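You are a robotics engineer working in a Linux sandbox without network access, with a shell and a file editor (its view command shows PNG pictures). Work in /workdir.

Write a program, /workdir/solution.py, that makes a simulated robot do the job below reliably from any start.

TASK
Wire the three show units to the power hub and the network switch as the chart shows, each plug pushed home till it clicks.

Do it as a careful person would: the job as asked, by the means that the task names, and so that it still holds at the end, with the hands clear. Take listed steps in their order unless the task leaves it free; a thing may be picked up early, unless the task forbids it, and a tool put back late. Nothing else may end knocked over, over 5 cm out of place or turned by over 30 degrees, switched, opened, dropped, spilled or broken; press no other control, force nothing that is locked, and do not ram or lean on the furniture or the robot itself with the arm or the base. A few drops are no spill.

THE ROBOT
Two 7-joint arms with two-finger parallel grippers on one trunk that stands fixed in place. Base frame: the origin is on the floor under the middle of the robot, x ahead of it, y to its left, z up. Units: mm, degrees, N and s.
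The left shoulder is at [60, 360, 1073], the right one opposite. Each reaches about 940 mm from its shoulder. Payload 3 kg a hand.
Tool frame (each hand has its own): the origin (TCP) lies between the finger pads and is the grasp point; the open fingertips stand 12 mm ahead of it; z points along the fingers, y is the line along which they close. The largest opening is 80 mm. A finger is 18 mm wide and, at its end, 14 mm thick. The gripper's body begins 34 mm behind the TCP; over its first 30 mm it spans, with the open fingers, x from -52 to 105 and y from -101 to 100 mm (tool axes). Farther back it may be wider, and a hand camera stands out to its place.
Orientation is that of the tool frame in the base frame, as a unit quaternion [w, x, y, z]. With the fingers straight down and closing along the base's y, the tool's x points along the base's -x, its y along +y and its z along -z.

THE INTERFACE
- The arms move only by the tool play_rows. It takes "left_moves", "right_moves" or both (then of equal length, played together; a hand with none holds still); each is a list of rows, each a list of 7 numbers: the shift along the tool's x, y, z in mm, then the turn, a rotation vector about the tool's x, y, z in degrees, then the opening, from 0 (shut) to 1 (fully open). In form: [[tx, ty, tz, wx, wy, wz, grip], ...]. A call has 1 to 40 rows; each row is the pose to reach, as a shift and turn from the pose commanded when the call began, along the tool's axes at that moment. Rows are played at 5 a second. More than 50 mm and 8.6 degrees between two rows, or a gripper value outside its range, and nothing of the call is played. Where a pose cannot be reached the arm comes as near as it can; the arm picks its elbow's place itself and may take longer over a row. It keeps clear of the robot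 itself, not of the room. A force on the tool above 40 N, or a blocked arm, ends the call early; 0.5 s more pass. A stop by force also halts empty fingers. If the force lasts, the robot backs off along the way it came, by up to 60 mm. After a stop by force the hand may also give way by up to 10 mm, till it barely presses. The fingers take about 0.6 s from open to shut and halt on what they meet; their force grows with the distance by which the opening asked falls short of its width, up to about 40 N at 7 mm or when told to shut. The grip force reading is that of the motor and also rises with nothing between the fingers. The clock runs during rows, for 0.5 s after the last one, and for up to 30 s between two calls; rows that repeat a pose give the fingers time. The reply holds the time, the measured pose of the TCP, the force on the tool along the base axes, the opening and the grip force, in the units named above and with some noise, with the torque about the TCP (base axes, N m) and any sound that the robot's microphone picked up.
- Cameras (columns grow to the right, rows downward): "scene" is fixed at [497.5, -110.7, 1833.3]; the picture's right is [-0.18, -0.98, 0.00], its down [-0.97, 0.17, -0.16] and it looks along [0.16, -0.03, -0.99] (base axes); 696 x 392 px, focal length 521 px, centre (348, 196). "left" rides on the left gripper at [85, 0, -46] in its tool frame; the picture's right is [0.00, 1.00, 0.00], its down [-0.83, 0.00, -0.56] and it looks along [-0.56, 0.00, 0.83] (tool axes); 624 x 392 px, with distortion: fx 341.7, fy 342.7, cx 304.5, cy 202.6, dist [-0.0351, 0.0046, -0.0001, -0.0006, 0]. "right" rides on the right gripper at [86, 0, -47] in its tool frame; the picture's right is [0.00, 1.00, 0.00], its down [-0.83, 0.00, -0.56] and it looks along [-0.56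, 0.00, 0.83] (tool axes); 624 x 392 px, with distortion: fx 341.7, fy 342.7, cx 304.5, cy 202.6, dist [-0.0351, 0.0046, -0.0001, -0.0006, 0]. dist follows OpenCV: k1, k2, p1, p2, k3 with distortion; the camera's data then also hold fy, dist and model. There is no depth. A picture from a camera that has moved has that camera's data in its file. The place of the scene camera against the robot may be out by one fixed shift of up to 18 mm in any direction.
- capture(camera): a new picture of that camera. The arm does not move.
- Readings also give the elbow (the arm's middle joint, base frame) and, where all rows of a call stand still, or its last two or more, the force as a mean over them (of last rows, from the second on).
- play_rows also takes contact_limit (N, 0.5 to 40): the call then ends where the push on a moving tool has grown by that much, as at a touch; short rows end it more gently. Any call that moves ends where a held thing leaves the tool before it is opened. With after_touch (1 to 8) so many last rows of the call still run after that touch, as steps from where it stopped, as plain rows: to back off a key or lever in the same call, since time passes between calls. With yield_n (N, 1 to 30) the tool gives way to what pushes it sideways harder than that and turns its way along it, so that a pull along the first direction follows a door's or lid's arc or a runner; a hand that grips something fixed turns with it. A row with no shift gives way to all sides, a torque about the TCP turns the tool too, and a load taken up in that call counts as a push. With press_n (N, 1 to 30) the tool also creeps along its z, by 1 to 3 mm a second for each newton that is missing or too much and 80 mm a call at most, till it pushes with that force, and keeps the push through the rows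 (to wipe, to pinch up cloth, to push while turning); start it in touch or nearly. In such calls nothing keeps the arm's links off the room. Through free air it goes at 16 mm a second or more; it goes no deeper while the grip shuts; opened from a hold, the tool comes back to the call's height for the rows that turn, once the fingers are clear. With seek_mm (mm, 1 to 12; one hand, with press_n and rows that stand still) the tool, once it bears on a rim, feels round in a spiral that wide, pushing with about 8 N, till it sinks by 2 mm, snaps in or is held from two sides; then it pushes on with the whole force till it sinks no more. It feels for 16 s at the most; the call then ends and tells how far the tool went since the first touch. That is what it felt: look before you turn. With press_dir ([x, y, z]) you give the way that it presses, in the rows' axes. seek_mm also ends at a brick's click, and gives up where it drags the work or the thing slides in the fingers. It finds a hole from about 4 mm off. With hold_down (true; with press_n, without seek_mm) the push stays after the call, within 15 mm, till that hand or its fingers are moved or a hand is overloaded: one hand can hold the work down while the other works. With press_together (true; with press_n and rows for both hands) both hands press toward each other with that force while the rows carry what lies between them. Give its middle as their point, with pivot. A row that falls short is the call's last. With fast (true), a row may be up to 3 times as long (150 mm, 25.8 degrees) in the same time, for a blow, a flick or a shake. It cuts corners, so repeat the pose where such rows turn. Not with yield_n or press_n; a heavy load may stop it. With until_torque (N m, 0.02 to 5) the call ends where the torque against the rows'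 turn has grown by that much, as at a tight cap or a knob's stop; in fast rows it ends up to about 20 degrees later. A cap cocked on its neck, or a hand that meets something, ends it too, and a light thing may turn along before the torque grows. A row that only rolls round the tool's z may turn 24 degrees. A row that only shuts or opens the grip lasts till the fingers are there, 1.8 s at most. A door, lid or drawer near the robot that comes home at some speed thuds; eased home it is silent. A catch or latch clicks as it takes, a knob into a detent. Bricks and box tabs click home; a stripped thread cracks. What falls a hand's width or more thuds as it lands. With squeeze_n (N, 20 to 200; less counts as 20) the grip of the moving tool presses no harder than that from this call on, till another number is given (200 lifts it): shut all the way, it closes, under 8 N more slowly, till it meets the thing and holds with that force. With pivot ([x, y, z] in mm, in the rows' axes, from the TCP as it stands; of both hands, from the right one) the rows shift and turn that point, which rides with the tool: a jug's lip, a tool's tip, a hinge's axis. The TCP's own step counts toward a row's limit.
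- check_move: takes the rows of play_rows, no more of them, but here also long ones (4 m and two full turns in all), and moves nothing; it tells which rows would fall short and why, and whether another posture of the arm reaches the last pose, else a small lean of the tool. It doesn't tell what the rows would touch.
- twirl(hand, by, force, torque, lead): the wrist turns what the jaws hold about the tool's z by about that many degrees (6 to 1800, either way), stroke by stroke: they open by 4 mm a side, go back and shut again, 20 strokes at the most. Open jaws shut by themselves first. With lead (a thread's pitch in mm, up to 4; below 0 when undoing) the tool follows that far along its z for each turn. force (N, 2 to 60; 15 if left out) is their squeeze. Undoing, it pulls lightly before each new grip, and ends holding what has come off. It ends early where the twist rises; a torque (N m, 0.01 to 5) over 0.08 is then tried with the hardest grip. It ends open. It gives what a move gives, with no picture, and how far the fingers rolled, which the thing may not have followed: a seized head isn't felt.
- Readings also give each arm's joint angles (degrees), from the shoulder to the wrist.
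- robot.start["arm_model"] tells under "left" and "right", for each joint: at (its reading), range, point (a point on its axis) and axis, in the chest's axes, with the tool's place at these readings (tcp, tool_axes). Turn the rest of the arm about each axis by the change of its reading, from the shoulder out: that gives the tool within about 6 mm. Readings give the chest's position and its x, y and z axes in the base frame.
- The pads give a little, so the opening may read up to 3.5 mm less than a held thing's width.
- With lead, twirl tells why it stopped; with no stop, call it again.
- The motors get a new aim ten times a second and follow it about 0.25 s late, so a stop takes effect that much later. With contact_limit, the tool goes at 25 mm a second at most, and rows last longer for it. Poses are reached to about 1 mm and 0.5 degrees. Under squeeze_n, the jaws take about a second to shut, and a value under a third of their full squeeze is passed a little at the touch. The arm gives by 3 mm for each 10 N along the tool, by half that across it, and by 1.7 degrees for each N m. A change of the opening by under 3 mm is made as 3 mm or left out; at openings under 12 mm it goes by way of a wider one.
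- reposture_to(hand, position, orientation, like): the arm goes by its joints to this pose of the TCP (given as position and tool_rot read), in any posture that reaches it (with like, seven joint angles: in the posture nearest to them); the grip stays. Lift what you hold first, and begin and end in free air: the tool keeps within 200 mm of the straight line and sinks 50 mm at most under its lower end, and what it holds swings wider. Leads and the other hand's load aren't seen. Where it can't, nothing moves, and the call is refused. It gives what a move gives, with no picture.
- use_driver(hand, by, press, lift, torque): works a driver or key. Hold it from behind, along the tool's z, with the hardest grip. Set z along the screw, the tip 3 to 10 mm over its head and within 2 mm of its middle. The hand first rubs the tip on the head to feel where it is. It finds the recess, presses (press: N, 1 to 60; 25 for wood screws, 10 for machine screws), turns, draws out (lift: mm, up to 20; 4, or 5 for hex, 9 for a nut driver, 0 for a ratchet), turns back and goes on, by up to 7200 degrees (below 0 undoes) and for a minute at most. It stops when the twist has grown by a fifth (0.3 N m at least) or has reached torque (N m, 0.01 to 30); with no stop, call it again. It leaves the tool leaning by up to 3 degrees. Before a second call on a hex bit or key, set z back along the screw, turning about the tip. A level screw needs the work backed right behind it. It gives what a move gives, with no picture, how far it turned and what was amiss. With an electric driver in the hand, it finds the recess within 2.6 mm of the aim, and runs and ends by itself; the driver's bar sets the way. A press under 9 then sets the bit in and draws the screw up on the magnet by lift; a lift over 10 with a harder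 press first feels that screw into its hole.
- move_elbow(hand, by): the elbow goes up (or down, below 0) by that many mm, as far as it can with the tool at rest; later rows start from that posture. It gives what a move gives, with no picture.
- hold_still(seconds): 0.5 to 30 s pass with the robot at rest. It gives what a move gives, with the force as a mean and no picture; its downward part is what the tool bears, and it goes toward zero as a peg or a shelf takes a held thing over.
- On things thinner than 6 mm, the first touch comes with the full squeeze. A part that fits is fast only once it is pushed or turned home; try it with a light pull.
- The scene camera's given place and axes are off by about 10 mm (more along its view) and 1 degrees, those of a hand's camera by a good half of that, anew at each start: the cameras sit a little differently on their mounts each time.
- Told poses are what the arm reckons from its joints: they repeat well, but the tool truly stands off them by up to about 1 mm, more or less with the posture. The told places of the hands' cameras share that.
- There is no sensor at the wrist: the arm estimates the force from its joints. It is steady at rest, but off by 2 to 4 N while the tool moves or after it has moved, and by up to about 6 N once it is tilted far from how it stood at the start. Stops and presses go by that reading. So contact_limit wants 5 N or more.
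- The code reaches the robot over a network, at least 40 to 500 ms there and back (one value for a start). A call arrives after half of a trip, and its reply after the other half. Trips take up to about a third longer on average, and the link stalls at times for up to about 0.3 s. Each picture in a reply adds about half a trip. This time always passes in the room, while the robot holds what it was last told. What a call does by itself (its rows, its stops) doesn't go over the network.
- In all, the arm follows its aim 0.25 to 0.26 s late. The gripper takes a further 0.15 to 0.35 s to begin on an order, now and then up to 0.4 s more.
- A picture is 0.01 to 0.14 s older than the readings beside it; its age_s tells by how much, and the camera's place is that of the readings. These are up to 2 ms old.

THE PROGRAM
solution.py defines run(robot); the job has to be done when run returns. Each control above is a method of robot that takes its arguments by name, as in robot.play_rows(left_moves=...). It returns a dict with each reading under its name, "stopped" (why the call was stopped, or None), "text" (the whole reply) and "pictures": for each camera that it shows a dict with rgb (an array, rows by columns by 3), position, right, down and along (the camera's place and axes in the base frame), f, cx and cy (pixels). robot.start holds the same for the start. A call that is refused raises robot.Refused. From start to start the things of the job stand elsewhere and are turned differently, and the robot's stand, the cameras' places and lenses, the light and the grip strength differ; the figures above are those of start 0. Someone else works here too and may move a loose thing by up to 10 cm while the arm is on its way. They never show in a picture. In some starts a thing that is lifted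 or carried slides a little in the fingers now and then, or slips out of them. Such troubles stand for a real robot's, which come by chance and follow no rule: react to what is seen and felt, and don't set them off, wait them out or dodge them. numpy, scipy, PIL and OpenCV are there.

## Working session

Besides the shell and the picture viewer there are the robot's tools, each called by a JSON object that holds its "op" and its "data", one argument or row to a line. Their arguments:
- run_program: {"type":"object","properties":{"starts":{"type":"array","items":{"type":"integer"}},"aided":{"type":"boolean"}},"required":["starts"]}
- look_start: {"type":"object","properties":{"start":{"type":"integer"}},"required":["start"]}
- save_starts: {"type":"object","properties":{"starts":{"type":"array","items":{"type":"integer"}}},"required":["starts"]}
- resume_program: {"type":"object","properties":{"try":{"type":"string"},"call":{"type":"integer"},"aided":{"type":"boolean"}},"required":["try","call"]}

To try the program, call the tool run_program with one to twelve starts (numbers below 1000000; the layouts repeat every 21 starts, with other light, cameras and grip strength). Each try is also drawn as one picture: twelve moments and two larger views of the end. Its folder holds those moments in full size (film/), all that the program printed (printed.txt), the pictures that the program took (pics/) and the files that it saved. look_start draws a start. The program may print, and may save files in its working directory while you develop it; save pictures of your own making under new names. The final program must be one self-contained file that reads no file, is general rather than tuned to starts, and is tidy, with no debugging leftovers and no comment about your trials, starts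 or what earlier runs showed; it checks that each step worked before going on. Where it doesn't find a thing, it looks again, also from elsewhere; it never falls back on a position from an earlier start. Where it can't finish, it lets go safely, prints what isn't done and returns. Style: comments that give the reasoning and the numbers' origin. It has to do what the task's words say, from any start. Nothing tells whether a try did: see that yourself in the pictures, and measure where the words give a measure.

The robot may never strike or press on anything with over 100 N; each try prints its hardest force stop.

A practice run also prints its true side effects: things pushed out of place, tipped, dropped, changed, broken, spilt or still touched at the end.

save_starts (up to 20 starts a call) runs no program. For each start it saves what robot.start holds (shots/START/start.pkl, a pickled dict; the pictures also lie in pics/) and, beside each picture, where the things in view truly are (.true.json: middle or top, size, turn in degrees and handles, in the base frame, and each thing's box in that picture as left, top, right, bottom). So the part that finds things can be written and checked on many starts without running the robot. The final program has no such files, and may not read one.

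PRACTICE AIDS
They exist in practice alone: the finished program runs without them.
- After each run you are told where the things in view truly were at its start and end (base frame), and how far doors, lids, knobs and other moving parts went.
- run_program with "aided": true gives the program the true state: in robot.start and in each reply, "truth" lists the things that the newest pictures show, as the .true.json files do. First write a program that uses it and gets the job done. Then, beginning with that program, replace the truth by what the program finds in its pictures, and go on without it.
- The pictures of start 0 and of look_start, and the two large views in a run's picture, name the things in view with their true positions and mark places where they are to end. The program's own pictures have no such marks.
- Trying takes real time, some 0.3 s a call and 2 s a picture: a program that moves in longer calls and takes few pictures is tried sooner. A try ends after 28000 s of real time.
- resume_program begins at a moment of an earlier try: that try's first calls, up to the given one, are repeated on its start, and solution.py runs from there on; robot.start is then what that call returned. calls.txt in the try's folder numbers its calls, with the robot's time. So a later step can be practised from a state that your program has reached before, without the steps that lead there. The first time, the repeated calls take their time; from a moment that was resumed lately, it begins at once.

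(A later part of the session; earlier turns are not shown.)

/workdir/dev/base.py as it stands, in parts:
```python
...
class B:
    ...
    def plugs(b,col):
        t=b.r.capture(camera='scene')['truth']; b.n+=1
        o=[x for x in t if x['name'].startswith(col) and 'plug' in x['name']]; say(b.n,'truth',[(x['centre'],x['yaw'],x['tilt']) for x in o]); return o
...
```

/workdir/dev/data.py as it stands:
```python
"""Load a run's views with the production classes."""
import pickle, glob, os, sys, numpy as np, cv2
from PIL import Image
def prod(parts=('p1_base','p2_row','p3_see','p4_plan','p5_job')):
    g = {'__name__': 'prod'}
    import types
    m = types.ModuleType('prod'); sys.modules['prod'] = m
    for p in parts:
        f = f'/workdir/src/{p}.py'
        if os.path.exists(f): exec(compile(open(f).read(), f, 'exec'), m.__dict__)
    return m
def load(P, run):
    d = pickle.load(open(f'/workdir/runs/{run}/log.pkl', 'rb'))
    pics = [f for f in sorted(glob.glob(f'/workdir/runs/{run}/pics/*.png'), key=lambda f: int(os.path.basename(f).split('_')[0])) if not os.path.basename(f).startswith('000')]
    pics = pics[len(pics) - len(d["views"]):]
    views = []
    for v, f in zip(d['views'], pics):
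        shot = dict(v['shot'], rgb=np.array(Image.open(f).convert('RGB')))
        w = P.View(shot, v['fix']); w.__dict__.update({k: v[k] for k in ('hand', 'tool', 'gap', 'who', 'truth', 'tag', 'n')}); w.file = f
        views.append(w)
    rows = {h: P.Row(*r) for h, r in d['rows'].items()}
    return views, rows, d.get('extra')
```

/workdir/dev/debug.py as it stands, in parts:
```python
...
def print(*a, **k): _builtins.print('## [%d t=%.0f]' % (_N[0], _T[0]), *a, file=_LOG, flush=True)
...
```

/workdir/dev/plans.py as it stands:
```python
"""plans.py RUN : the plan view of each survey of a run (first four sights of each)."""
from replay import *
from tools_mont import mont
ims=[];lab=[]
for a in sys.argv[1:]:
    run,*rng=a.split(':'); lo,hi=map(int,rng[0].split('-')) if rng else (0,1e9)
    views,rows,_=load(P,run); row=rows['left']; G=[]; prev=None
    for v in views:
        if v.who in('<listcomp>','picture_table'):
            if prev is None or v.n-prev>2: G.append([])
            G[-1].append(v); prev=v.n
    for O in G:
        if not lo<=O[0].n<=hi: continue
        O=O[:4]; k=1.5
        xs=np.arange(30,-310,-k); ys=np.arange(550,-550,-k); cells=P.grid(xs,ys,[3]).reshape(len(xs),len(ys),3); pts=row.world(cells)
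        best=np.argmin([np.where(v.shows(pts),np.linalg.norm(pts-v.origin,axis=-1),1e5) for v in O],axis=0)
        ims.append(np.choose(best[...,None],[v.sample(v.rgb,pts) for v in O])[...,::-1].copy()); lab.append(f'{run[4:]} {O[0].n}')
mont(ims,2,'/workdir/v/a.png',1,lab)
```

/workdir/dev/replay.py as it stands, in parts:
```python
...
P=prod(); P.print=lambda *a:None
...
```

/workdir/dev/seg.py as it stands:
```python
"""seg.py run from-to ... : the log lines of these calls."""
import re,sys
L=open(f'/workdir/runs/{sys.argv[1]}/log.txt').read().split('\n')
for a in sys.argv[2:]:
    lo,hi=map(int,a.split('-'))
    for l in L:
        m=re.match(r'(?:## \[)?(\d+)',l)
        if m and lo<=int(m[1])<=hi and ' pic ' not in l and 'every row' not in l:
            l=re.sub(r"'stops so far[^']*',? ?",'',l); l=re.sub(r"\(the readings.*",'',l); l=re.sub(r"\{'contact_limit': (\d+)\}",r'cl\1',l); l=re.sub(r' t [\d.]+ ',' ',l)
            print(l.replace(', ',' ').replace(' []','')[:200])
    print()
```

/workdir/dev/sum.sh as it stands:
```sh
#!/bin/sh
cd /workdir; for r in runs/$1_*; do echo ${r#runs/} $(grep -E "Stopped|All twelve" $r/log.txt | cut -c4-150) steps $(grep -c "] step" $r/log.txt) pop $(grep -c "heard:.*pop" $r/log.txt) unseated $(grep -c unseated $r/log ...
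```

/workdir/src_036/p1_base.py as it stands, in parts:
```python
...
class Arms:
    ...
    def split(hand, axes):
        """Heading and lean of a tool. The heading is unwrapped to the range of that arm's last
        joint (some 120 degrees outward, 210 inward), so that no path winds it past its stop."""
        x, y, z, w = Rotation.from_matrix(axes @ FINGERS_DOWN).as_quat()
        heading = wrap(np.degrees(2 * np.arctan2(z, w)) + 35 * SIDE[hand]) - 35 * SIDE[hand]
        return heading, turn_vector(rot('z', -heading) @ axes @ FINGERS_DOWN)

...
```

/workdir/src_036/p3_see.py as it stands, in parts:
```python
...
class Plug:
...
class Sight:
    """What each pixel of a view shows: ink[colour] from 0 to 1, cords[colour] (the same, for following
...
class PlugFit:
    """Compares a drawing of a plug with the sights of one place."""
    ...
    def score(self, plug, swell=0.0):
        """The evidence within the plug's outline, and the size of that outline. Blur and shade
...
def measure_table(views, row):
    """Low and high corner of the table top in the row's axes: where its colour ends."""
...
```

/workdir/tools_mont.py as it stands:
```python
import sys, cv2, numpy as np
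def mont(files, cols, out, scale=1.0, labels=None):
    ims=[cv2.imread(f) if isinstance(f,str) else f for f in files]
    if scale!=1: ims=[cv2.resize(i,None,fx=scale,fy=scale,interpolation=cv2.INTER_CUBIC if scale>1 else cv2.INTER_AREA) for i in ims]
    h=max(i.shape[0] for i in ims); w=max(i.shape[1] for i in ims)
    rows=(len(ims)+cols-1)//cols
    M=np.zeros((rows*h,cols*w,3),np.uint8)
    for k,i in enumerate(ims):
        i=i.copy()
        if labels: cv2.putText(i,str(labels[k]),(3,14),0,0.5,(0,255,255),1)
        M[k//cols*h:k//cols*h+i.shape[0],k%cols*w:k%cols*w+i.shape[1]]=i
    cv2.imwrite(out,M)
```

{"op": "run_program", "data": {
  "starts": [212,230,214,217,228,219,220,216,211,213,215,210]
}}

```text
start 212: the program ran to its end; ended at 947 s after 475 calls; force stops 0; side effects: none; picture: runs/036_start212/film.png
truly, at the start (base frame, mm): red power lead middle [745.0, 241.0, 743.0]; red power plug middle [731.0, 418.0, 745.0], turned 5.0 degrees; red power plug middle [759.0, 64.0, 745.0], turned -175.0 degrees; blue network lead middle [719.0, -237.0, 745.0]; blue network plug middle [694.0, -414.0, 746.0], turned -180.0 degrees; blue network plug middle [784.0, -72.0, 747.0], turned -28.0 degrees; white power lead middle [683.0, 218.0, 743.0]; white power plug middle [672.0, 33.0, 745.0], turned 178.0 degrees; white power plug middle [687.0, 404.0, 745.0], turned 0.0 degrees; yellow network lead middle [630.0, -37.0, 744.0]; yellow network plug middle [665.0, 218.0, 746.0], turned -6.0 degrees; yellow network plug middle [587.0, -291.0, 747.0], turned 172.0 degrees; black power lead middle [594.0, -64.0, 742.0]; black power plug middle [553.0, 229.0, 745.0], turned 8.0 degrees; black power plug middle [638.0, -355.0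, 745.0], turned -177.0 degrees; green network lead middle [743.0, -172.0, 743.0]
truly, at the end (base frame, mm): red power lead middle [705.0, 200.0, 760.0]; red power plug middle [788.0, 164.0, 774.0], turned -89.0 degrees; blue network lead middle [702.0, -243.0, 758.0]; blue network plug middle [789.0, -330.0, 775.0], turned -91.0 degrees; blue network plug middle [789.0, -164.0, 775.0], turned -90.0 degrees; white power lead middle [710.0, 144.0, 756.0]; white power plug middle [788.0, 24.0, 774.0], turned -90.0 degrees; white power plug middle [788.0, 250.0, 774.0], turned -89.0 degrees; yellow network lead middle [694.0, -68.0, 757.0]; yellow network plug middle [789.0, 116.0, 775.0], turned -90.0 degrees; black power lead middle [689.0, 108.0, 753.0]; black power plug middle [788.0, 330.0, 774.0], turned -89.0 degrees; black power plug middle [788.0, -116.0, 773.0], turned -90.0 degrees; green network lead middle [704.0, -156.0, 759.0]; green network plug middle [790.0, -290.0, 775.0], turned -90.0 degrees

start 230: the program ran to its end; ended at 926 s after 511 calls; force stops 0; side effects: none; picture: runs/036_start230/film.png
truly, at the start (base frame, mm): red power lead middle [753.0, 133.0, 743.0]; red power plug middle [765.0, 310.0, 745.0], turned -1.0 degrees; red power plug middle [735.0, -44.0, 745.0], turned 175.0 degrees; blue network lead middle [602.0, -211.0, 743.0]; blue network plug middle [623.0, -389.0, 746.0], turned -173.0 degrees; blue network plug middle [581.0, -32.0, 746.0], turned 7.0 degrees; white power lead middle [725.0, 186.0, 743.0]; white power plug middle [690.0, 3.0, 745.0], turned 168.0 degrees; white power plug middle [748.0, 370.0, 745.0], turned -6.0 degrees; yellow network lead middle [662.0, -198.0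, 743.0]; yellow network plug middle [664.0, 59.0, 746.0], turned -1.0 degrees; yellow network plug middle [660.0, -456.0, 746.0], turned 179.0 degrees; black power lead middle [706.0, -17.0, 742.0]; black power plug middle [656.0, 274.0, 745.0], turned 10.0 degrees; black power plug middle [756.0, -309.0, 745.0], turned -170.0 degrees; green network lead middle [728.0, -336.0, 743.0]
truly, at the end (base frame, mm): red power lead middle [705.0, 100.0, 761.0]; red power plug middle [788.0, 190.0, 774.0], turned -90.0 degrees; red power plug middle [788.0, 64.0, 774.0], turned -90.0 degrees; blue network lead middle [701.0, -344.0, 763.0]; blue network plug middle [790.0, -430.0, 775.0], turned -90.0 degrees; blue network plug middle [790.0, -264.0, 775.0], turned -90.0 degrees; white power lead middle [710.0, 44.0, 758.0]; white power plug middle [788.0, -76.0, 774.0], turned -92.0 degrees; white power plug middle [788.0, 150.0, 774.0], turned -89.0 degrees; yellow network lead middle [694.0, -167.0, 756.0]; yellow network plug middle [790.0, 16.0, 775.0], turned -90.0 degrees; yellow network plug middle [790.0, -350.0, 775.0], turned -90.0 degrees; black power lead middle [697.0, 3.0, 751.0]; black power plug middle [788.0, 230.0, 774.0], turned -90.0 degrees; black power plug middle [788.0, -216.0, 774.0], turned -90.0 degrees; green network lead middle [704.0, -256.0, 757.0]

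start 214: the program ran to its end; ended at 1165 s after 655 calls; force stops 0; side effects: none; picture: runs/036_start214/film.png
truly, at the start (base frame, mm): red power lead middle [693.0, 144.0, 744.0]; red power plug middle [627.0, 310.0, 746.0], turned 22.0 degrees; red power plug middle [753.0, -23.0, 745.0], turned -159.0 degrees; blue network lead middle [682.0, -369.0, 743.0]; blue network plug middle [666.0, -548.0, 746.0], turned 176.0 degrees; blue network plug middle [697.0, -191.0, 746.0], turned -5.0 degrees; white power lead middle [624.0, 142.0, 744.0]; white power plug middle [576.0, -37.0, 746.0], turned 166.0 degrees; white power plug middle [668.0, 323.0, 745.0], turned -10.0 degrees; yellow network lead middle [616.0, -75.0, 743.0]; yellow network plug middle [576.0, 180.0, 746.0], turned 8.0 degrees; yellow network plug middle [654.0, -329.0, 746.0], turned -171.0 degrees; black power lead middle [654.0, -149.0, 744.0]; black power plug middle [593.0, 140.0, 745.0], turned 22.0 degrees; black power plug middle [686.0, -443.0, 746.0], turned -176.0 degrees; green network lead middle [758.0, -332.0, 743.0]
truly, at the end (base frame, mm): red power lead middle [697.0, 132.0, 757.0]; red power plug middle [788.0, 64.0, 774.0], turned -89.0 degrees; blue network lead middle [701.0, -343.0, 762.0]; blue network plug middle [790.0, -430.0, 775.0], turned -90.0 degrees; blue network plug middle [790.0, -264.0, 775.0], turned -90.0 degrees; white power lead middle [707.0, 39.0, 760.0]; white power plug middle [788.0, -76.0, 774.0], turned -91.0 degrees; yellow network lead middle [695.0, -165.0, 756.0]; yellow network plug middle [789.0, 16.0, 775.0], turned -90.0 degrees; yellow network plug middle [789.0, -350.0, 775.0], turned -91.0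 degrees; black power lead middle [693.0, 0.0, 757.0]; black power plug middle [788.0, 230.0, 774.0], turned -90.0 degrees; black power plug middle [788.0, -216.0, 774.0], turned -90.0 degrees; green network lead middle [704.0, -256.0, 757.0]; green network plug middle [789.0, -124.0, 775.0], turned -90.0 degrees; green network plug middle [790.0, -390.0, 775.0], turned -90.0 degrees

start 217: the program ran to its end; ended at 1011 s after 498 calls; force stops 0; side effects: none; picture: runs/036_start217/film.png
truly, at the start (base frame, mm): red power lead middle [758.0, 311.0, 743.0]; red power plug middle [760.0, 489.0, 745.0], turned 0.0 degrees; red power plug middle [757.0, 133.0, 745.0], turned 180.0 degrees; blue network lead middle [681.0, -180.0, 743.0]; blue network plug middle [682.0, -359.0, 746.0], turned -180.0 degrees; blue network plug middle [681.0, 0.0, 746.0], turned 0.0 degrees; white power lead middle [676.0, 281.0, 743.0]; white power plug middle [690.0, 96.0, 745.0], turned -176.0 degrees; white power plug middle [662.0, 466.0, 745.0], turned 4.0 degrees; yellow network lead middle [658.0, -3.0, 743.0]; yellow network plug middle [653.0, 254.0, 746.0], turned 5.0 degrees; yellow network plug middle [647.0, -260.0, 746.0], turned 177.0 degrees; black power lead middle [625.0, 153.0, 742.0]; black power plug middle [623.0, 449.0, 745.0], turned 1.0 degrees; black power plug middle [628.0, -143.0, 745.0], turned -179.0 degrees; green network lead middle [790.0, -253.0, 745.0]
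truly, at the end (base frame, mm): red power lead middle [697.0, 281.0, 756.0]; red power plug middle [788.0, 214.0, 774.0], turned -89.0 degrees; blue network lead middle [702.0, -195.0, 759.0]; blue network plug middle [790.0, -114.0, 775.0], turned -90.0 degrees; white power lead middle [707.0, 189.0, 759.0]; white power plug middle [788.0, 300.0, 774.0], turned -90.0 degrees; yellow network lead middle [694.0, -16.0, 757.0]; yellow network plug middle [789.0, 166.0, 775.0], turned -90.0 degrees; yellow network plug middle [789.0, -200.0, 775.0], turned -91.0 degrees; black power lead middle [688.0, 159.0, 756.0]; black power plug middle [788.0, 380.0, 774.0], turned -90.0 degrees; black power plug middle [788.0, -66.0, 774.0], turned -90.0 degrees; green network lead middle [704.0, -106.0, 757.0]; green network plug middle [790.0, 26.0, 775.0], turned -90.0 degrees

start 228: the program ran to its end; ended at 932 s after 491 calls; force stops 0; side effects: none; picture: runs/036_start228/film.png
truly, at the start (base frame, mm): red power lead middle [758.0, 185.0, 743.0]; red power plug middle [758.0, 363.0, 745.0], turned 0.0 degrees; red power plug middle [758.0, 8.0, 745.0], turned -180.0 degrees; blue network lead middle [617.0, -268.0, 746.0]; blue network plug middle [579.0, -439.0, 747.0], turned 111.0 degrees; blue network plug middle [712.0, -120.0, 747.0], turned 46.0 degrees; white power lead middle [693.0, 144.0, 743.0]; white power plug middle [707.0, -41.0, 745.0], turned -176.0 degrees; white power plug middle [679.0, 330.0, 745.0], turned 4.0 degrees; yellow network lead middle [641.0, -159.0, 743.0]; yellow network plug middle [667.0, 96.0, 746.0], turned -5.0 degrees; yellow network plug middle [637.0, -416.0, 746.0], turned -176.0 degrees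; black power lead middle [610.0, -15.0, 742.0]; black power plug middle [638.0, 279.0, 745.0], turned -6.0 degrees; black power plug middle [581.0, -309.0, 745.0], turned 173.0 degrees; green network lead middle [742.0, -338.0, 743.0]
truly, at the end (base frame, mm): red power lead middle [705.0, 100.0, 759.0]; red power plug middle [788.0, 190.0, 774.0], turned -90.0 degrees; red power plug middle [788.0, 64.0, 774.0], turned -89.0 degrees; blue network lead middle [701.0, -344.0, 763.0]; blue network plug middle [790.0, -430.0, 775.0], turned -90.0 degrees; blue network plug middle [789.0, -264.0, 775.0], turned -90.0 degrees; white power lead middle [710.0, 44.0, 757.0]; white power plug middle [788.0, -76.0, 774.0], turned -91.0 degrees; white power plug middle [788.0, 150.0, 774.0], turned -90.0 degrees; yellow network lead middle [695.0, -167.0, 755.0]; yellow network plug middle [790.0, 16.0, 775.0], turned -90.0 degrees; yellow network plug middle [790.0, -350.0, 775.0], turned -90.0 degrees; black power lead middle [689.0, 6.0, 753.0]; black power plug middle [788.0, -216.0, 774.0], turned -90.0 degrees; green network lead middle [705.0, -256.0, 757.0]; green network plug middle [790.0, -124.0, 775.0], turned -90.0 degrees

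start 219: the program ran to its end; ended at 2091 s after 1117 calls; force stops 0; side effects: none; picture: runs/036_start219/film.png
truly, at the start (base frame, mm): red power lead middle [763.0, 249.0, 743.0]; red power plug middle [767.0, 427.0, 745.0], turned -1.0 degrees; red power plug middle [758.0, 71.0, 745.0], turned 179.0 degrees; blue network lead middle [739.0, -229.0, 770.0]; blue network plug middle [661.0, -385.0, 747.0], turned 159.0 degrees; blue network plug middle [837.0, -88.0, 810.0], turned -39.0 degrees; white power lead middle [642.0, 177.0, 743.0]; white power plug middle [648.0, -7.0, 745.0], turned -167.0 degrees; white power plug middle [667.0, 361.0, 745.0], turned -11.0 degrees; yellow network lead middle [704.0, 43.0, 743.0]; yellow network plug middle [746.0, 297.0, 746.0], turned -9.0 degrees; yellow network plug middle [662.0, -211.0, 746.0], turned 170.0 degrees; black power lead middle [634.0, -107.0, 743.0]; black power plug middle [607.0, 184.0, 745.0], turned 23.0 degrees; black power plug middle [631.0, -402.0, 745.0], turned -177.0 degrees; green network lead middle [620.0, -125.0, 745.0]
truly, at the end (base frame, mm): red power lead middle [729.0, 183.0, 766.0]; red power plug middle [788.0, 290.0, 774.0], turned -89.0 degrees; red power plug middle [788.0, 164.0, 774.0], turned -89.0 degrees; blue network lead middle [703.0, -244.0, 755.0]; blue network plug middle [789.0, -330.0, 775.0], turned -90.0 degrees; blue network plug middle [789.0, -164.0, 775.0], turned -90.0 degrees; white power lead middle [713.0, 133.0, 760.0]; white power plug middle [788.0, 24.0, 774.0], turned 92.0 degrees; white power plug middle [788.0, 250.0, 774.0], turned 90.0 degrees; yellow network lead middle [714.0, -79.0, 752.0];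 yellow network plug middle [789.0, 116.0, 775.0], turned -89.0 degrees; yellow network plug middle [789.0, -250.0, 775.0], turned -90.0 degrees; black power lead middle [679.0, -242.0, 764.0]; black power plug middle [600.0, -467.0, 746.0], turned -104.0 degrees; black power plug middle [786.0, -116.0, 774.0], turned -89.0 degrees; green network lead middle [710.0, -166.0, 766.0]

start 220: the program ran to its end; ended at 878 s after 474 calls; force stops 0; side effects: none; picture: runs/036_start220/film.png
truly, at the start (base frame, mm): red power lead middle [748.0, 203.0, 743.0]; red power plug middle [740.0, 380.0, 745.0], turned 2.0 degrees; red power plug middle [755.0, 25.0, 745.0], turned -178.0 degrees; blue network lead middle [600.0, -157.0, 743.0]; blue network plug middle [621.0, -335.0, 746.0], turned -173.0 degrees; blue network plug middle [580.0, 21.0, 750.0], turned 7.0 degrees; white power lead middle [706.0, 198.0, 743.0]; white power plug middle [712.0, 12.0, 745.0], turned -178.0 degrees; white power plug middle [700.0, 384.0, 745.0], turned 2.0 degrees; yellow network lead middle [661.0, -9.0, 743.0]; yellow network plug middle [664.0, 249.0, 746.0], turned -1.0 degrees; yellow network plug middle [658.0, -266.0, 746.0], turned 179.0 degrees; black power lead middle [568.0, -47.0, 742.0]; black power plug middle [616.0, 245.0, 745.0], turned -6.0 degrees; black power plug middle [553.0, -339.0, 745.0], turned -172.0 degrees; green network lead middle [725.0, -265.0, 743.0]
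truly, at the end (base frame, mm): red power lead middle [699.0, 184.0, 755.0]; red power plug middle [788.0, 240.0, 774.0], turned -90.0 degrees; red power plug middle [788.0, 114.0, 774.0], turned -90.0 degrees; blue network lead middle [701.0, -293.0, 763.0]; blue network plug middle [790.0, -380.0, 775.0], turned -90.0 degrees; blue network plug middle [790.0, -214.0, 775.0], turned -90.0 degrees; white power lead middle [709.0, 96.0, 760.0]; white power plug middle [788.0, -26.0, 774.0], turned -90.0 degrees; white power plug middle [788.0, 200.0, 774.0], turned -90.0 degrees; yellow network lead middle [695.0, -117.0, 756.0]; yellow network plug middle [790.0, 66.0, 775.0], turned -90.0 degrees; yellow network plug middle [790.0, -300.0, 775.0], turned -90.0 degrees; black power lead middle [688.0, 57.0, 755.0]; black power plug middle [788.0, 280.0, 774.0], turned -90.0 degrees; black power plug middle [788.0, -166.0, 773.0], turned -90.0 degrees; green network lead middle [704.0, -206.0, 757.0]

start 216: the program ran to its end; ended at 960 s after 499 calls; force stops 0; side effects: none; picture: runs/036_start216/film.png
truly, at the start (base frame, mm): red power lead middle [741.0, 295.0, 743.0]; red power plug middle [726.0, 472.0, 745.0], turned 5.0 degrees; red power plug middle [756.0, 118.0, 745.0], turned -175.0 degrees; blue network lead middle [616.0, -182.0, 744.0]; blue network plug middle [663.0, -355.0, 746.0], turned -166.0 degrees; blue network plug middle [579.0, -7.0, 747.0], turned 7.0 degrees; white power lead middle [662.0, 252.0, 743.0]; white power plug middle [655.0, 67.0, 745.0], turned 173.0 degrees; white power plug middle [646.0, 437.0, 745.0], turned 8.0 degrees; yellow network lead middle [734.0, -4.0, 745.0]; yellow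 network plug middle [696.0, 251.0, 747.0], turned 98.0 degrees; yellow network plug middle [775.0, -259.0, 747.0], turned 118.0 degrees; black power lead middle [599.0, 51.0, 742.0]; black power plug middle [591.0, 346.0, 745.0], turned 4.0 degrees; green network lead middle [760.0, -203.0, 744.0]; green network plug middle [772.0, 3.0, 747.0], turned -10.0 degrees
truly, at the end (base frame, mm): red power lead middle [697.0, 281.0, 757.0]; red power plug middle [788.0, 340.0, 774.0], turned -90.0 degrees; red power plug middle [788.0, 214.0, 774.0], turned -89.0 degrees; blue network lead middle [701.0, -194.0, 762.0]; blue network plug middle [790.0, -280.0, 775.0], turned -90.0 degrees; blue network plug middle [790.0, -114.0, 775.0], turned -90.0 degrees; white power lead middle [706.0, 189.0, 762.0]; white power plug middle [788.0, 74.0, 774.0], turned -89.0 degrees; white power plug middle [788.0, 300.0, 774.0], turned -90.0 degrees; yellow network lead middle [695.0, -16.0, 755.0]; yellow network plug middle [790.0, 166.0, 775.0], turned -90.0 degrees; yellow network plug middle [790.0, -200.0, 775.0], turned -90.0 degrees; black power lead middle [688.0, 157.0, 755.0]; black power plug middle [788.0, 380.0, 774.0], turned -90.0 degrees; black power plug middle [788.0, -66.0, 774.0], turned -90.0 degrees; green network lead middle [704.0, -106.0, 757.0]

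start 211: the program ran to its end; ended at 807 s after 447 calls; force stops 0; side effects: none; picture: runs/036_start211/film.png
truly, at the start (base frame, mm): red power lead middle [716.0, 273.0, 744.0]; red power plug middle [639.0, 432.0, 745.0], turned 29.0 degrees; red power plug middle [750.0, 103.0, 745.0], turned 178.0 degrees; blue network lead middle [616.0, -217.0, 744.0]; blue network plug middle [714.0, -365.0, 746.0], turned -137.0 degrees; blue network plug middle [562.0, -48.0, 747.0], turned 9.0 degrees; white power lead middle [698.0, 242.0, 743.0]; white power plug middle [697.0, 57.0, 745.0], turned -171.0 degrees; white power plug middle [703.0, 427.0, 745.0], turned 6.0 degrees; yellow network lead middle [626.0, 41.0, 745.0]; yellow network plug middle [569.0, 290.0, 746.0], turned 11.0 degrees; yellow network plug middle [735.0, -189.0, 747.0], turned -139.0 degrees; black power lead middle [593.0, 14.0, 742.0]; black power plug middle [629.0, 307.0, 745.0], turned -7.0 degrees; black power plug middle [556.0, -279.0, 745.0], turned 173.0 degrees; green network lead middle [657.0, -213.0, 744.0]
truly, at the end (base frame, mm): red power lead middle [704.0, 201.0, 759.0]; red power plug middle [788.0, 164.0, 774.0], turned -89.0 degrees; blue network lead middle [701.0, -244.0, 762.0]; blue network plug middle [790.0, -330.0, 775.0], turned -90.0 degrees; blue network plug middle [790.0, -164.0, 775.0], turned -90.0 degrees; white power lead middle [710.0, 145.0, 756.0]; white power plug middle [788.0, 24.0, 774.0], turned -90.0 degrees; white power plug middle [788.0, 250.0, 774.0], turned -90.0 degrees; yellow network lead middle [695.0, -66.0, 755.0]; yellow network plug middle [790.0, 116.0, 775.0], turned -90.0 degrees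; yellow network plug middle [790.0, -250.0, 775.0], turned -90.0 degrees; black power lead middle [689.0, 107.0, 753.0]; black power plug middle [788.0, -116.0, 774.0], turned -91.0 degrees; green network lead middle [704.0, -156.0, 757.0]; green network plug middle [790.0, -24.0, 775.0], turned -90.0 degrees; green network plug middle [789.0, -290.0, 775.0], turned -90.0 degrees

start 213: the program ran to its end; ended at 952 s after 501 calls; force stops 0; side effects: none; picture: runs/036_start213/film.png
truly, at the start (base frame, mm): red power lead middle [755.0, 310.0, 743.0]; red power plug middle [751.0, 488.0, 745.0], turned 1.0 degrees; red power plug middle [759.0, 133.0, 745.0], turned -179.0 degrees; blue network lead middle [625.0, -146.0, 744.0]; blue network plug middle [655.0, -323.0, 746.0], turned -174.0 degrees; blue network plug middle [588.0, 29.0, 746.0], turned 11.0 degrees; white power lead middle [689.0, 274.0, 743.0]; white power plug middle [673.0, 89.0, 745.0], turned 175.0 degrees; white power plug middle [705.0, 459.0, 745.0], turned -5.0 degrees; yellow network lead middle [659.0, 57.0, 743.0]; yellow network plug middle [648.0, 314.0, 746.0], turned 3.0 degrees; yellow network plug middle [671.0, -200.0, 746.0], turned -177.0 degrees; black power lead middle [616.0, 87.0, 742.0]; black power plug middle [617.0, 382.0, 745.0], turned -1.0 degrees; black power plug middle [608.0, -208.0, 745.0], turned 178.0 degrees; green network lead middle [732.0, -141.0, 743.0]
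truly, at the end (base frame, mm): red power lead middle [697.0, 281.0, 756.0]; red power plug middle [788.0, 340.0, 774.0], turned -90.0 degrees; red power plug middle [788.0, 214.0, 774.0], turned -90.0 degrees; blue network lead middle [701.0, -194.0, 763.0]; blue network plug middle [790.0, -280.0, 775.0], turned -90.0 degrees; blue network plug middle [790.0, -114.0, 775.0], turned -90.0 degrees; white power lead middle [707.0, 190.0, 760.0]; white power plug middle [788.0, 300.0, 774.0], turned -90.0 degrees; yellow network lead middle [695.0, -16.0, 756.0]; yellow network plug middle [790.0, 166.0, 775.0], turned -90.0 degrees; yellow network plug middle [789.0, -200.0, 775.0], turned -90.0 degrees; black power lead middle [688.0, 159.0, 756.0]; black power plug middle [788.0, 380.0, 774.0], turned -90.0 degrees; black power plug middle [788.0, -66.0, 774.0], turned -90.0 degrees; green network lead middle [704.0, -106.0, 757.0]; green network plug middle [789.0, 26.0, 775.0], turned -90.0 degrees

start 215: the program ran to its end; ended at 851 s after 468 calls; force stops 0; side effects: none; picture: runs/036_start215/film.png
truly, at the start (base frame, mm): red power lead middle [706.0, 279.0, 743.0]; red power plug middle [730.0, 456.0, 745.0], turned -8.0 degrees; red power plug middle [682.0, 103.0, 745.0], turned 172.0 degrees; blue network lead middle [678.0, -263.0, 743.0]; blue network plug middle [635.0, -436.0, 746.0], turned 161.0 degrees; blue network plug middle [700.0, -85.0, 746.0], turned -3.0 degrees; white power lead middle [589.0, 156.0, 744.0]; white power plug middle [607.0, -28.0, 746.0], turned -173.0 degrees; white power plug middle [573.0, 341.0, 745.0], turned 4.0 degrees; yellow network lead middle [658.0, 31.0, 743.0];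 yellow network plug middle [671.0, 288.0, 746.0], turned -3.0 degrees; yellow network plug middle [645.0, -227.0, 746.0], turned 177.0 degrees; black power lead middle [593.0, -21.0, 742.0]; black power plug middle [628.0, 273.0, 745.0], turned -5.0 degrees; black power plug middle [560.0, -315.0, 745.0], turned 174.0 degrees; green network lead middle [760.0, -163.0, 743.0]
truly, at the end (base frame, mm): red power lead middle [697.0, 232.0, 756.0]; red power plug middle [788.0, 290.0, 774.0], turned -90.0 degrees; red power plug middle [788.0, 164.0, 774.0], turned -90.0 degrees; blue network lead middle [701.0, -244.0, 763.0]; blue network plug middle [790.0, -330.0, 775.0], turned -90.0 degrees; blue network plug middle [790.0, -164.0, 775.0], turned -90.0 degrees; white power lead middle [707.0, 139.0, 761.0]; white power plug middle [788.0, 24.0, 774.0], turned -90.0 degrees; white power plug middle [788.0, 250.0, 774.0], turned -90.0 degrees; yellow network lead middle [695.0, -66.0, 755.0]; yellow network plug middle [790.0, 116.0, 775.0], turned -90.0 degrees; yellow network plug middle [789.0, -250.0, 775.0], turned -90.0 degrees; black power lead middle [689.0, 108.0, 754.0]; black power plug middle [788.0, 330.0, 774.0], turned -89.0 degrees; black power plug middle [788.0, -116.0, 773.0], turned -91.0 degrees; green network lead middle [704.0, -155.0, 757.0]

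start 210: the program ran to its end; ended at 1086 s after 601 calls; force stops 1, the hardest at 40 N; side effects: none; picture: runs/036_start210/film.png
truly, at the start (base frame, mm): red power lead middle [715.0, 140.0, 744.0]; red power plug middle [664.0, 310.0, 745.0], turned 12.0 degrees; red power plug middle [756.0, -32.0, 745.0], turned -173.0 degrees; blue network lead middle [642.0, -355.0, 744.0]; blue network plug middle [688.0, -528.0, 746.0], turned -168.0 degrees; blue network plug middle [582.0, -186.0, 747.0], turned 23.0 degrees; white power lead middle [713.0, 102.0, 744.0]; white power plug middle [652.0, -73.0, 746.0], turned 162.0 degrees; white power plug middle [764.0, 281.0, 745.0], turned -10.0 degrees; yellow network lead middle [731.0, -223.0, 744.0]; yellow network plug middle [662.0, 24.0, 746.0], turned 17.0 degrees; yellow network plug middle [767.0, -475.0, 746.0], turned -178.0 degrees; black power lead middle [626.0, -93.0, 742.0]; black power plug middle [634.0, 201.0, 745.0], turned -2.0 degrees; black power plug middle [609.0, -386.0, 745.0], turned 179.0 degrees; green network lead middle [736.0, -307.0, 743.0]
truly, at the end (base frame, mm): red power lead middle [696.0, 129.0, 757.0]; red power plug middle [788.0, 190.0, 774.0], turned -90.0 degrees; red power plug middle [788.0, 64.0, 774.0], turned -90.0 degrees; blue network lead middle [701.0, -344.0, 762.0]; blue network plug middle [790.0, -430.0, 775.0], turned -90.0 degrees; blue network plug middle [790.0, -264.0, 775.0], turned -90.0 degrees; white power lead middle [712.0, 43.0, 756.0]; white power plug middle [788.0, 150.0, 774.0], turned -94.0 degrees; yellow network lead middle [695.0, -167.0, 756.0]; yellow network plug middle [789.0, 16.0, 775.0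], turned -90.0 degrees; yellow network plug middle [790.0, -350.0, 775.0], turned -90.0 degrees; black power lead middle [688.0, 9.0, 756.0]; black power plug middle [788.0, 230.0, 774.0], turned -90.0 degrees; black power plug middle [788.0, -216.0, 774.0], turned -91.0 degrees; green network lead middle [704.0, -256.0, 757.0]; green network plug middle [790.0, -124.0, 775.0], turned -90.0 degrees
```

```bash
cd /workdir; dev/sum.sh 036; grep -c "'like'" runs/036*/log.txt | tr '\n' ' ' | sed 's#runs/036_##g; s#/log.txt##g'; echo; python3 dev/steps.py 036_start219 | cut -c1-200
```

```text
036_start210 [594 t=1076] All twelve plugs clicked and were seen home. steps 20 pop 0 unseated 0 thud 0 lost 0
036_start211 [440 t=799] All twelve plugs clicked and were seen home. steps 14 pop 0 unseated 0 thud 0 lost 0
036_start212 [468 t=938] All twelve plugs clicked and were seen home. steps 15 pop 0 unseated 0 thud 0 lost 0
036_start213 [494 t=942] All twelve plugs clicked and were seen home. steps 14 pop 0 unseated 0 thud 0 lost 0
036_start214 [648 t=1155] All twelve plugs clicked and were seen home. steps 22 pop 0 unseated 0 thud 0 lost 0
036_start215 [461 t=842] All twelve plugs clicked and were seen home. steps 15 pop 0 unseated 0 thud 0 lost 0
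036_start216 [492 t=951] All twelve plugs clicked and were seen home. steps 16 pop 0 unseated 0 thud 0 lost 0
036_start217 [491 t=1001] All twelve plugs clicked and were seen home. steps 15 pop 0 unseated 0 thud 0 lost 0
036_start219 [1116 t=2088] Stopped: too many steps failed. Not plugged in: hub 5 V steps 39 pop 0 unseated 0 thud 1 lost 0
036_start220 [467 t=869] All twelve plugs clicked and were seen home. steps 15 pop 0 unseated 0 thud 0 lost 0
036_start228 [484 t=922] All twelve plugs clicked and were seen home. steps 16 pop 0 unseated 0 thud 0 lost 0
036_start230 [504 t=917] All twelve plugs clicked and were seen home. steps 15 pop 0 unseated 0 thud 0 lost 0
start210:0 start211:0 start212:0 start213:0 start214:0 start215:0 start216:0 start217:0 start219:0 start220:0 start228:0 start230:0 
== 036_start219
  49 R yellow[662 -209 743] h-98 m0.67 -> switch 1 ASIDE | z745.1 t-0.8 r1 m0.68 | p9 r-4 w14.0 q3.1 D c0.7 gap13.1 lay_down
  79 L white[551 170 743] h119 m0.10 -> hub 19 V | z747.8 t-3.3 r0 m0.26 | p7 r-0 w10.2 q5.0 D c3.3 gap9.0 touch:push_home nosnap nosnap lay_down
 114 L yellow[732 252 743] h76 m0.52 -> server network ASIDE | z743.1 t-1.1 r3 m0.72 | p3 r-14 w14.0 q0.4 D c2.7 gap13.4 lay_down
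 144 L red[765 426 743] h88 m0.82 -> hub 12 V DRAG | z743.2 t0.6 r0 m0.86 | p11 r0 w10.2 q4.4 D c0.0 gap9.0 draw_out SNAP
 175 R black[636 -276 743] h-88 m0.70 -> miner power | z745.3 t1.0 r0 m0.71 | p5 r8 w10.2 q2.7 D c1.1 gap9.0 SNAP lay_down
 233 L red[661 78 743] h-58 m0.74 -> server power | z742.4 t2.4 r0 m0.43 | p-14 r8 w10.2 q0.9 move c14.8 gap9.0 lay_down
 263 L red[607 76 743] h-95 m0.85 -> server power | z743.2 t0.6 r0 m0.84 | p11 r-0 w10.2 q4.4 D c0.0 gap9.0 SNAP
 293 R black[685 -479 743] h-59 m0.79 -> hub 5 V | z744.6 t1.2 r0 m0.74 | p11 r0 w10.2 q3.7 move c10.0 gap9.0 lay_down
 323 R black[598 -481 743] h-64 m0.69 -> hub 5 V | z744.8 t1.0 r0 m0.73 | p11 r-0 w10.2 q3.9 move c10.0 gap9.0 lay_down
 353 R black[599 -483 743] h-66 m0.64 -> hub 5 V | z744.9 t1.4 r0 m0.73 | p11 r-0 w10.2 q3.9 move c10.0 gap9.0 lay_down
 383 R black[600 -479 743] h-63 m0.67 -> hub 5 V | z745.1 t0.8 r0 m0.73 | p11 r-0 w10.2 q4.2 move c10.0 gap9.0 lay_down
 413 R black[597 -484 743] h-64 m0.67 -> hub 5 V | z745.0 t1.4 r0 m0.73 | p11 r0 w10.2 q4.0 move c10.0 gap9.0 lay_down
 443 R blue[661 -388 743] h-123 m0.79 -> switch 3 DRAG | z745.5 t-1.7 r3 m0.82 | p8 r0 w14.0 q5.0 D c0.6 gap13.1 draw_out SNAP
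 474 R green[778 -251 743] h-46 m0.33 -> switch 2 cinf | z745.7 t2.5 r96 m0.64 | p19 r16 w11.5 q-1.7 move c13.8 gap12.8
 500 R green[780 -263 743] h-43 m0.34 -> switch 2 cinf | z745.7 t2.3 r98 m0.64 | p15 r0 w0.0 q0.0 rake c1.4 rake
 530 R green[785 -252 743] h-50 m0.39 -> switch 2 cinf | z748.4 t2.1 r39 m0.68 | p22 r-0 w4.4 q2.7 move c14.5 gap3.5 lay_down
 564 R blue[592 -106 743] h92 m0.88 -> miner network | z746.3 t-9.0 r-2 m0.83 | p1 r-0 w14.0 q5.0 D c0.0 gap13.1 SNAP
 594 R green[654 -319 743] h-93 m0.49 -> switch 2 DRAG | z747.5 t-1.6 r27 m0.77 | p8 r11 w14.0 q3.2 D c0.9 gap13.1 draw_out thud SNAP
 621 R green[682 -32 743] h47 m0.68 -> node network | z746.1 t-0.9 r15 m0.84 | p9 r4 w14.0 q4.1 D c0.2 gap13.4 SNAP
 645 R black[646 -261 743] h-118 m0.56 -> hub 5 V | z744.9 t0.3 r0 m0.64 | p10 r-0 w10.2 q4.2 move c12.1 gap9.0 lay_down
 669 R black[602 -443 743] h-110 m0.61 -> hub 5 V | z744.9 t1.1 r0 m0.70 | p11 r0 w10.2 q4.0 move c10.0 gap9.0 lay_down
 692 L yellow[630 249 743] h120 m0.61 -> server network | z743.3 t-2.2 r1 m0.67 | p2 r-0 w14.0 q1.5 D c3.4 gap13.1 SNAP
 716 R yellow[624 -216 743] h-143 m0.49 -> switch 1 cinf | z745.9 t-0.6 r8 m0.63 | p-16 r-8 w4.4 q2.1 move c13.3 gap3.5 lay_down
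 748 R yellow[576 -257 743] h167 m0.62 -> switch 1 | z746.1 t3.9 r-3 m0.58 | p14 r0 w14.0 q4.6 D c0.0 gap13.1 SNAP
 774 R black[606 -425 743] h-114 m0.73 -> hub 5 V | z746.1 t-1.6 r0 m0.69 | p8 r0 w10.2 q5.0 move c10.0 gap9.0 lay_down
 798 R black[602 -456 743] h-111 m0.58 -> hub 5 V | z746.5 t-3.0 r0 m0.72 | p7 r-0 w10.2 q5.0 move c10.0 gap9.0 lay_down
 821 L white[570 11 743] h-93 m0.86 -> node power | z743.4 t-0.3 r0 m0.76 | p10 r-0 w10.2 q4.8 D c0.2 gap9.0 SNAP
 845 L white[586 290 743] h113 m0.85 -> hub 19 V | z744.3 t1.0 r0 m0.72 | p11 r-0 w10.2 q5.0 D c0.9 gap9.0 SNAP
 869 R black[600 -456 743] h-114 m0.60 -> hub 5 V | z746.5 t-2.7 r0 m0.73 | p7 r-0 w10.2 q5.0 move c10.0 gap9.0 lay_down
 892 R black[599 -457 743] h-115 m0.63 -> hub 5 V | z746.5 t-2.5 r0 m0.72 | p8 r0 w10.2 q5.0 move c10.0 gap9.3 lay_down
 915 R black[602 -465 743] h-111 m0.61 -> hub 5 V | z746.4 t-4.2 r0 m0.73 | p6 r0 w10.2 q5.0 move c10.0 gap9.0 lay_down
 938 R black[633 -471 743] h-99 m0.58 -> hub 5 V | z745.6 t-1.1 r0 m0.71 | p9 r0 w10.2 q5.0 move c10.0 gap9.3 lay_down
 961 R black[600 -461 743] h-114 m0.65 -> hub 5 V | z746.1 t-2.8 r0 m0.73 | p7 r-0 w10.2 q5.0 move c10.0 gap9.0 lay_down
 984 R black[600 -462 743] h-113 m0.61 -> hub 5 V | z746.1 t-4.2 r0 m0.74 | p6 r-0 w10.2 q5.0 move c10.0 gap9.0 lay_down
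1007 R black[596 -456 743] h-113 m0.59 -> hub 5 V | z746.6 t-2.1 r0 m0.72 | p8 r0 w10.2 q5.0 move c10.0 gap9.0 lay_down
1030 R black[601 -458 743] h-111 m0.58 -> hub 5 V | z746.2 t-2.4 r0 m0.72 | p8 r-0 w10.2 q5.0 move c10.0 gap9.3 lay_down
1053 R black[600 -463 743] h-108 m0.57 -> hub 5 V | z745.9 t-1.5 r0 m0.71 | p8 r-0 w10.2 q5.0 move c10.0 gap9.3 lay_down
1076 R black[603 -465 743] h-111 m0.61 -> hub 5 V | z746.5 t-4.4 r0 m0.74 | p6 r-0 w10.2 q5.0 move c10.0 gap9.0 lay_down
1099 R black[634 -475 743] h-99 m0.55 -> hub 5 V | z745.9 t-2.0 r0 m0.71 | p8 r0 w10.2 q5.0 move c10.0 gap9.0 lay_down
[1116 t=2088] Stopped: too many steps failed. Not plugged in: hub 5 V
[1117 t=2091] END real 2598 cpu 224
```

```bash
cd /workdir; python3 dev/seg.py 036_start219 195-232 | cut -c1-160 | grep -v -E "picture_t|park"; cd dev; python3 plans.py 036_start219:30-300
```

```text
207 look_closely right  [575.3 39.6 841.9] F [1.5 0.7 2.9] gap 80.0  Jr63,37,-25,5,72
209 look_closely right  [515.2 -52.8 842.4] F [1.9 -0.4 0.3] gap 80.0  Jr66,24,-29,0,72
211 touch_down right  [539.8 -12.9 793.1] F [-0.2 0.3 2.4] gap 12.8  Jr49,33,-12,22,60
212 touch_down right  [541.5 -11.1 775.5] F [0.9 0.3 1.4] gap 12.8  Jr48,36,-10,23,60
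213 touch_down right cl8 [544.2 -8.5 754.7] F [0.1 0.3 2.3] gap 12.8 ['touch'] Jr47,39,-9,24,59
214 haul_in right  [544.2 -8.5 754.7] F [0.1 0.3 2.1] gap 2.2  Jr47,39,-9,24,59
215 haul_in right cl14 [682.0 66.1 899.2] F [0.9 0.4 2.6] gap 2.2  Jr35,40,-3,53,95
216 haul_in right cl14 [668.0 94.1 819.6] F [1.1 1.1 2.2] gap 2.2  Jr43,50,-8,45,107
217 lay_down right cl14 [617.7 60.8 808.9] F [1.6 0.7 1.0] gap 2.2  Jr64,55,-33,23,118
218 lay_down right  [617.3 60.4 777.0] F [1.6 1.1 2.4] gap 2.2  Jr63,58,-32,24,117
219 lay_down right cl7 [616.8 61.1 756.7] F [1.1 1.0 2.2] gap 2.2  Jr62,61,-31,24,118
220 let_go right  [616.9 61.0 756.6] F [1.2 1.2 2.0] gap 70.4  Jr62,61,-31,24,118
221 withdraw right  [617.2 66.3 849.2] F [0.2 0.6 0.6] gap 70.4  Jr64,52,-34,21,119
```

View /workdir/v/a.png

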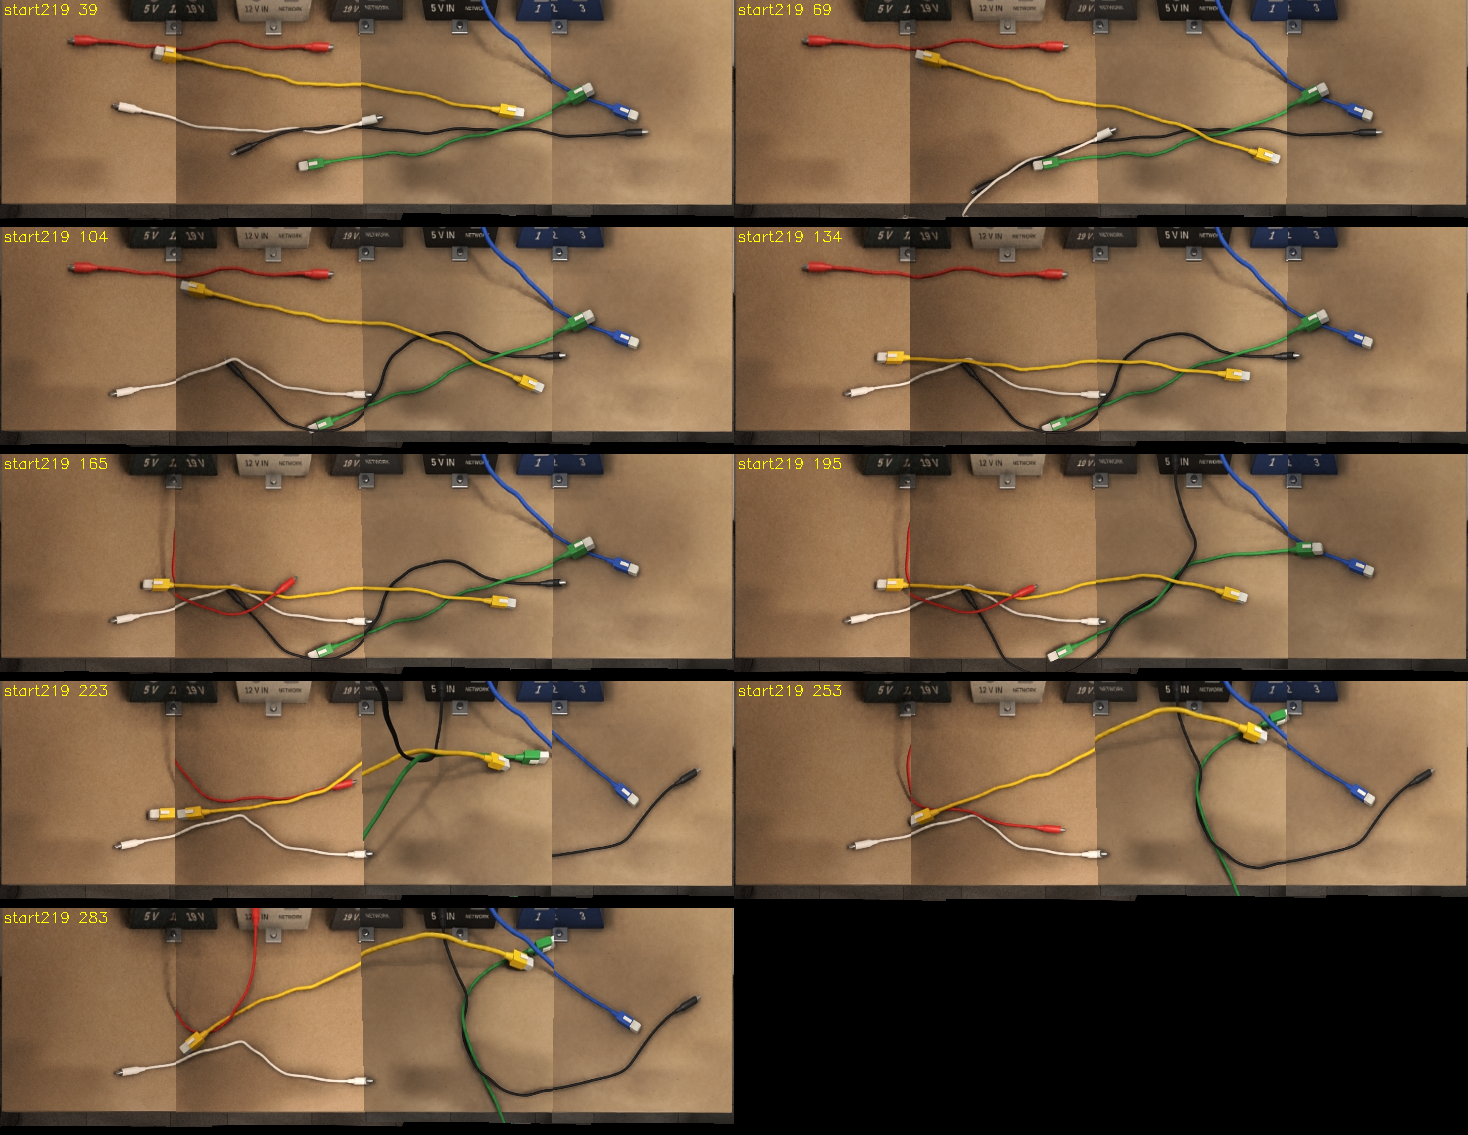

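```bash
cd /workdir/dev; cat > t34.py <<'E'
"""Own match against the best rival colour, for all measured plugs."""
from replay import *
import glob
for run in sys.argv[1:]:
    views,rows,_=load(P,run); first=[v for v in views if v.who in('<listcomp>','picture_table')][:4]; table=P.measure_table(first,rows['left'])
    for l in open(f'/workdir/runs/{run}/log.txt'):
        m=re.match(r'## \[(\d+) .*measured (\w+)\[(.*?)\] h(\S+) t(\S+) r(\S+) m(\S+)',l)
        if not m or float(m[7])>0.6: continue
        plug=P.Plug(m[2],np.array(m[3].split(),float),*map(float,m.groups()[3:]))
        S=[P.Sight(v,rows[v.hand],table) for v in views if v.n<=int(m[1])and v.n>int(m[1])-5]
        sc={k:np.divide(*P.PlugFit(S,k,plug.centre).score(plug,-0.4)) for k in P.LEADS}
        own=sc.pop(plug.lead); r=max(sc,key=sc.get)
        print('%.2f'%(own-sc[r]),run,m[1],plug.lead,'%.2f'%own,r,'%.2f'%sc[r],flush=True)
E
R=$(ls ../runs | grep -E "^(017|019|024|036)"); (python3 t34.py $(echo "$R" | head -24) > /tmp/a1 & python3 t34.py $(echo "$R" | tail -24) > /tmp/a2; wait); cat /tmp/a1 /tmp/a2 | wc -l; cat /tmp/a1 /tmp/a2 | sort -g | head -14
```

```text
61
0.17 036_start214 342 yellow 0.41 blue 0.24
0.23 036_start219 240 red 0.40 yellow 0.17
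0.26 017_start148 312 yellow 0.47 blue 0.21
0.26 019_start178 338 yellow 0.46 blue 0.20
0.28 017_start151 391 yellow 0.37 blue 0.09
0.28 017_start153 341 yellow 0.43 blue 0.15
0.32 036_start219 86 white 0.16 black -0.16
0.34 019_start172 282 black 0.27 white -0.07
0.35 017_start151 368 yellow 0.39 blue 0.04
0.39 036_start214 419 black 0.31 blue -0.08
0.40 017_start156 342 black 0.24 white -0.16
0.40 019_start159 315 black 0.39 white -0.01
0.43 036_start230 279 black 0.41 white -0.02
0.45 017_start167 269 black 0.42 white -0.03
```

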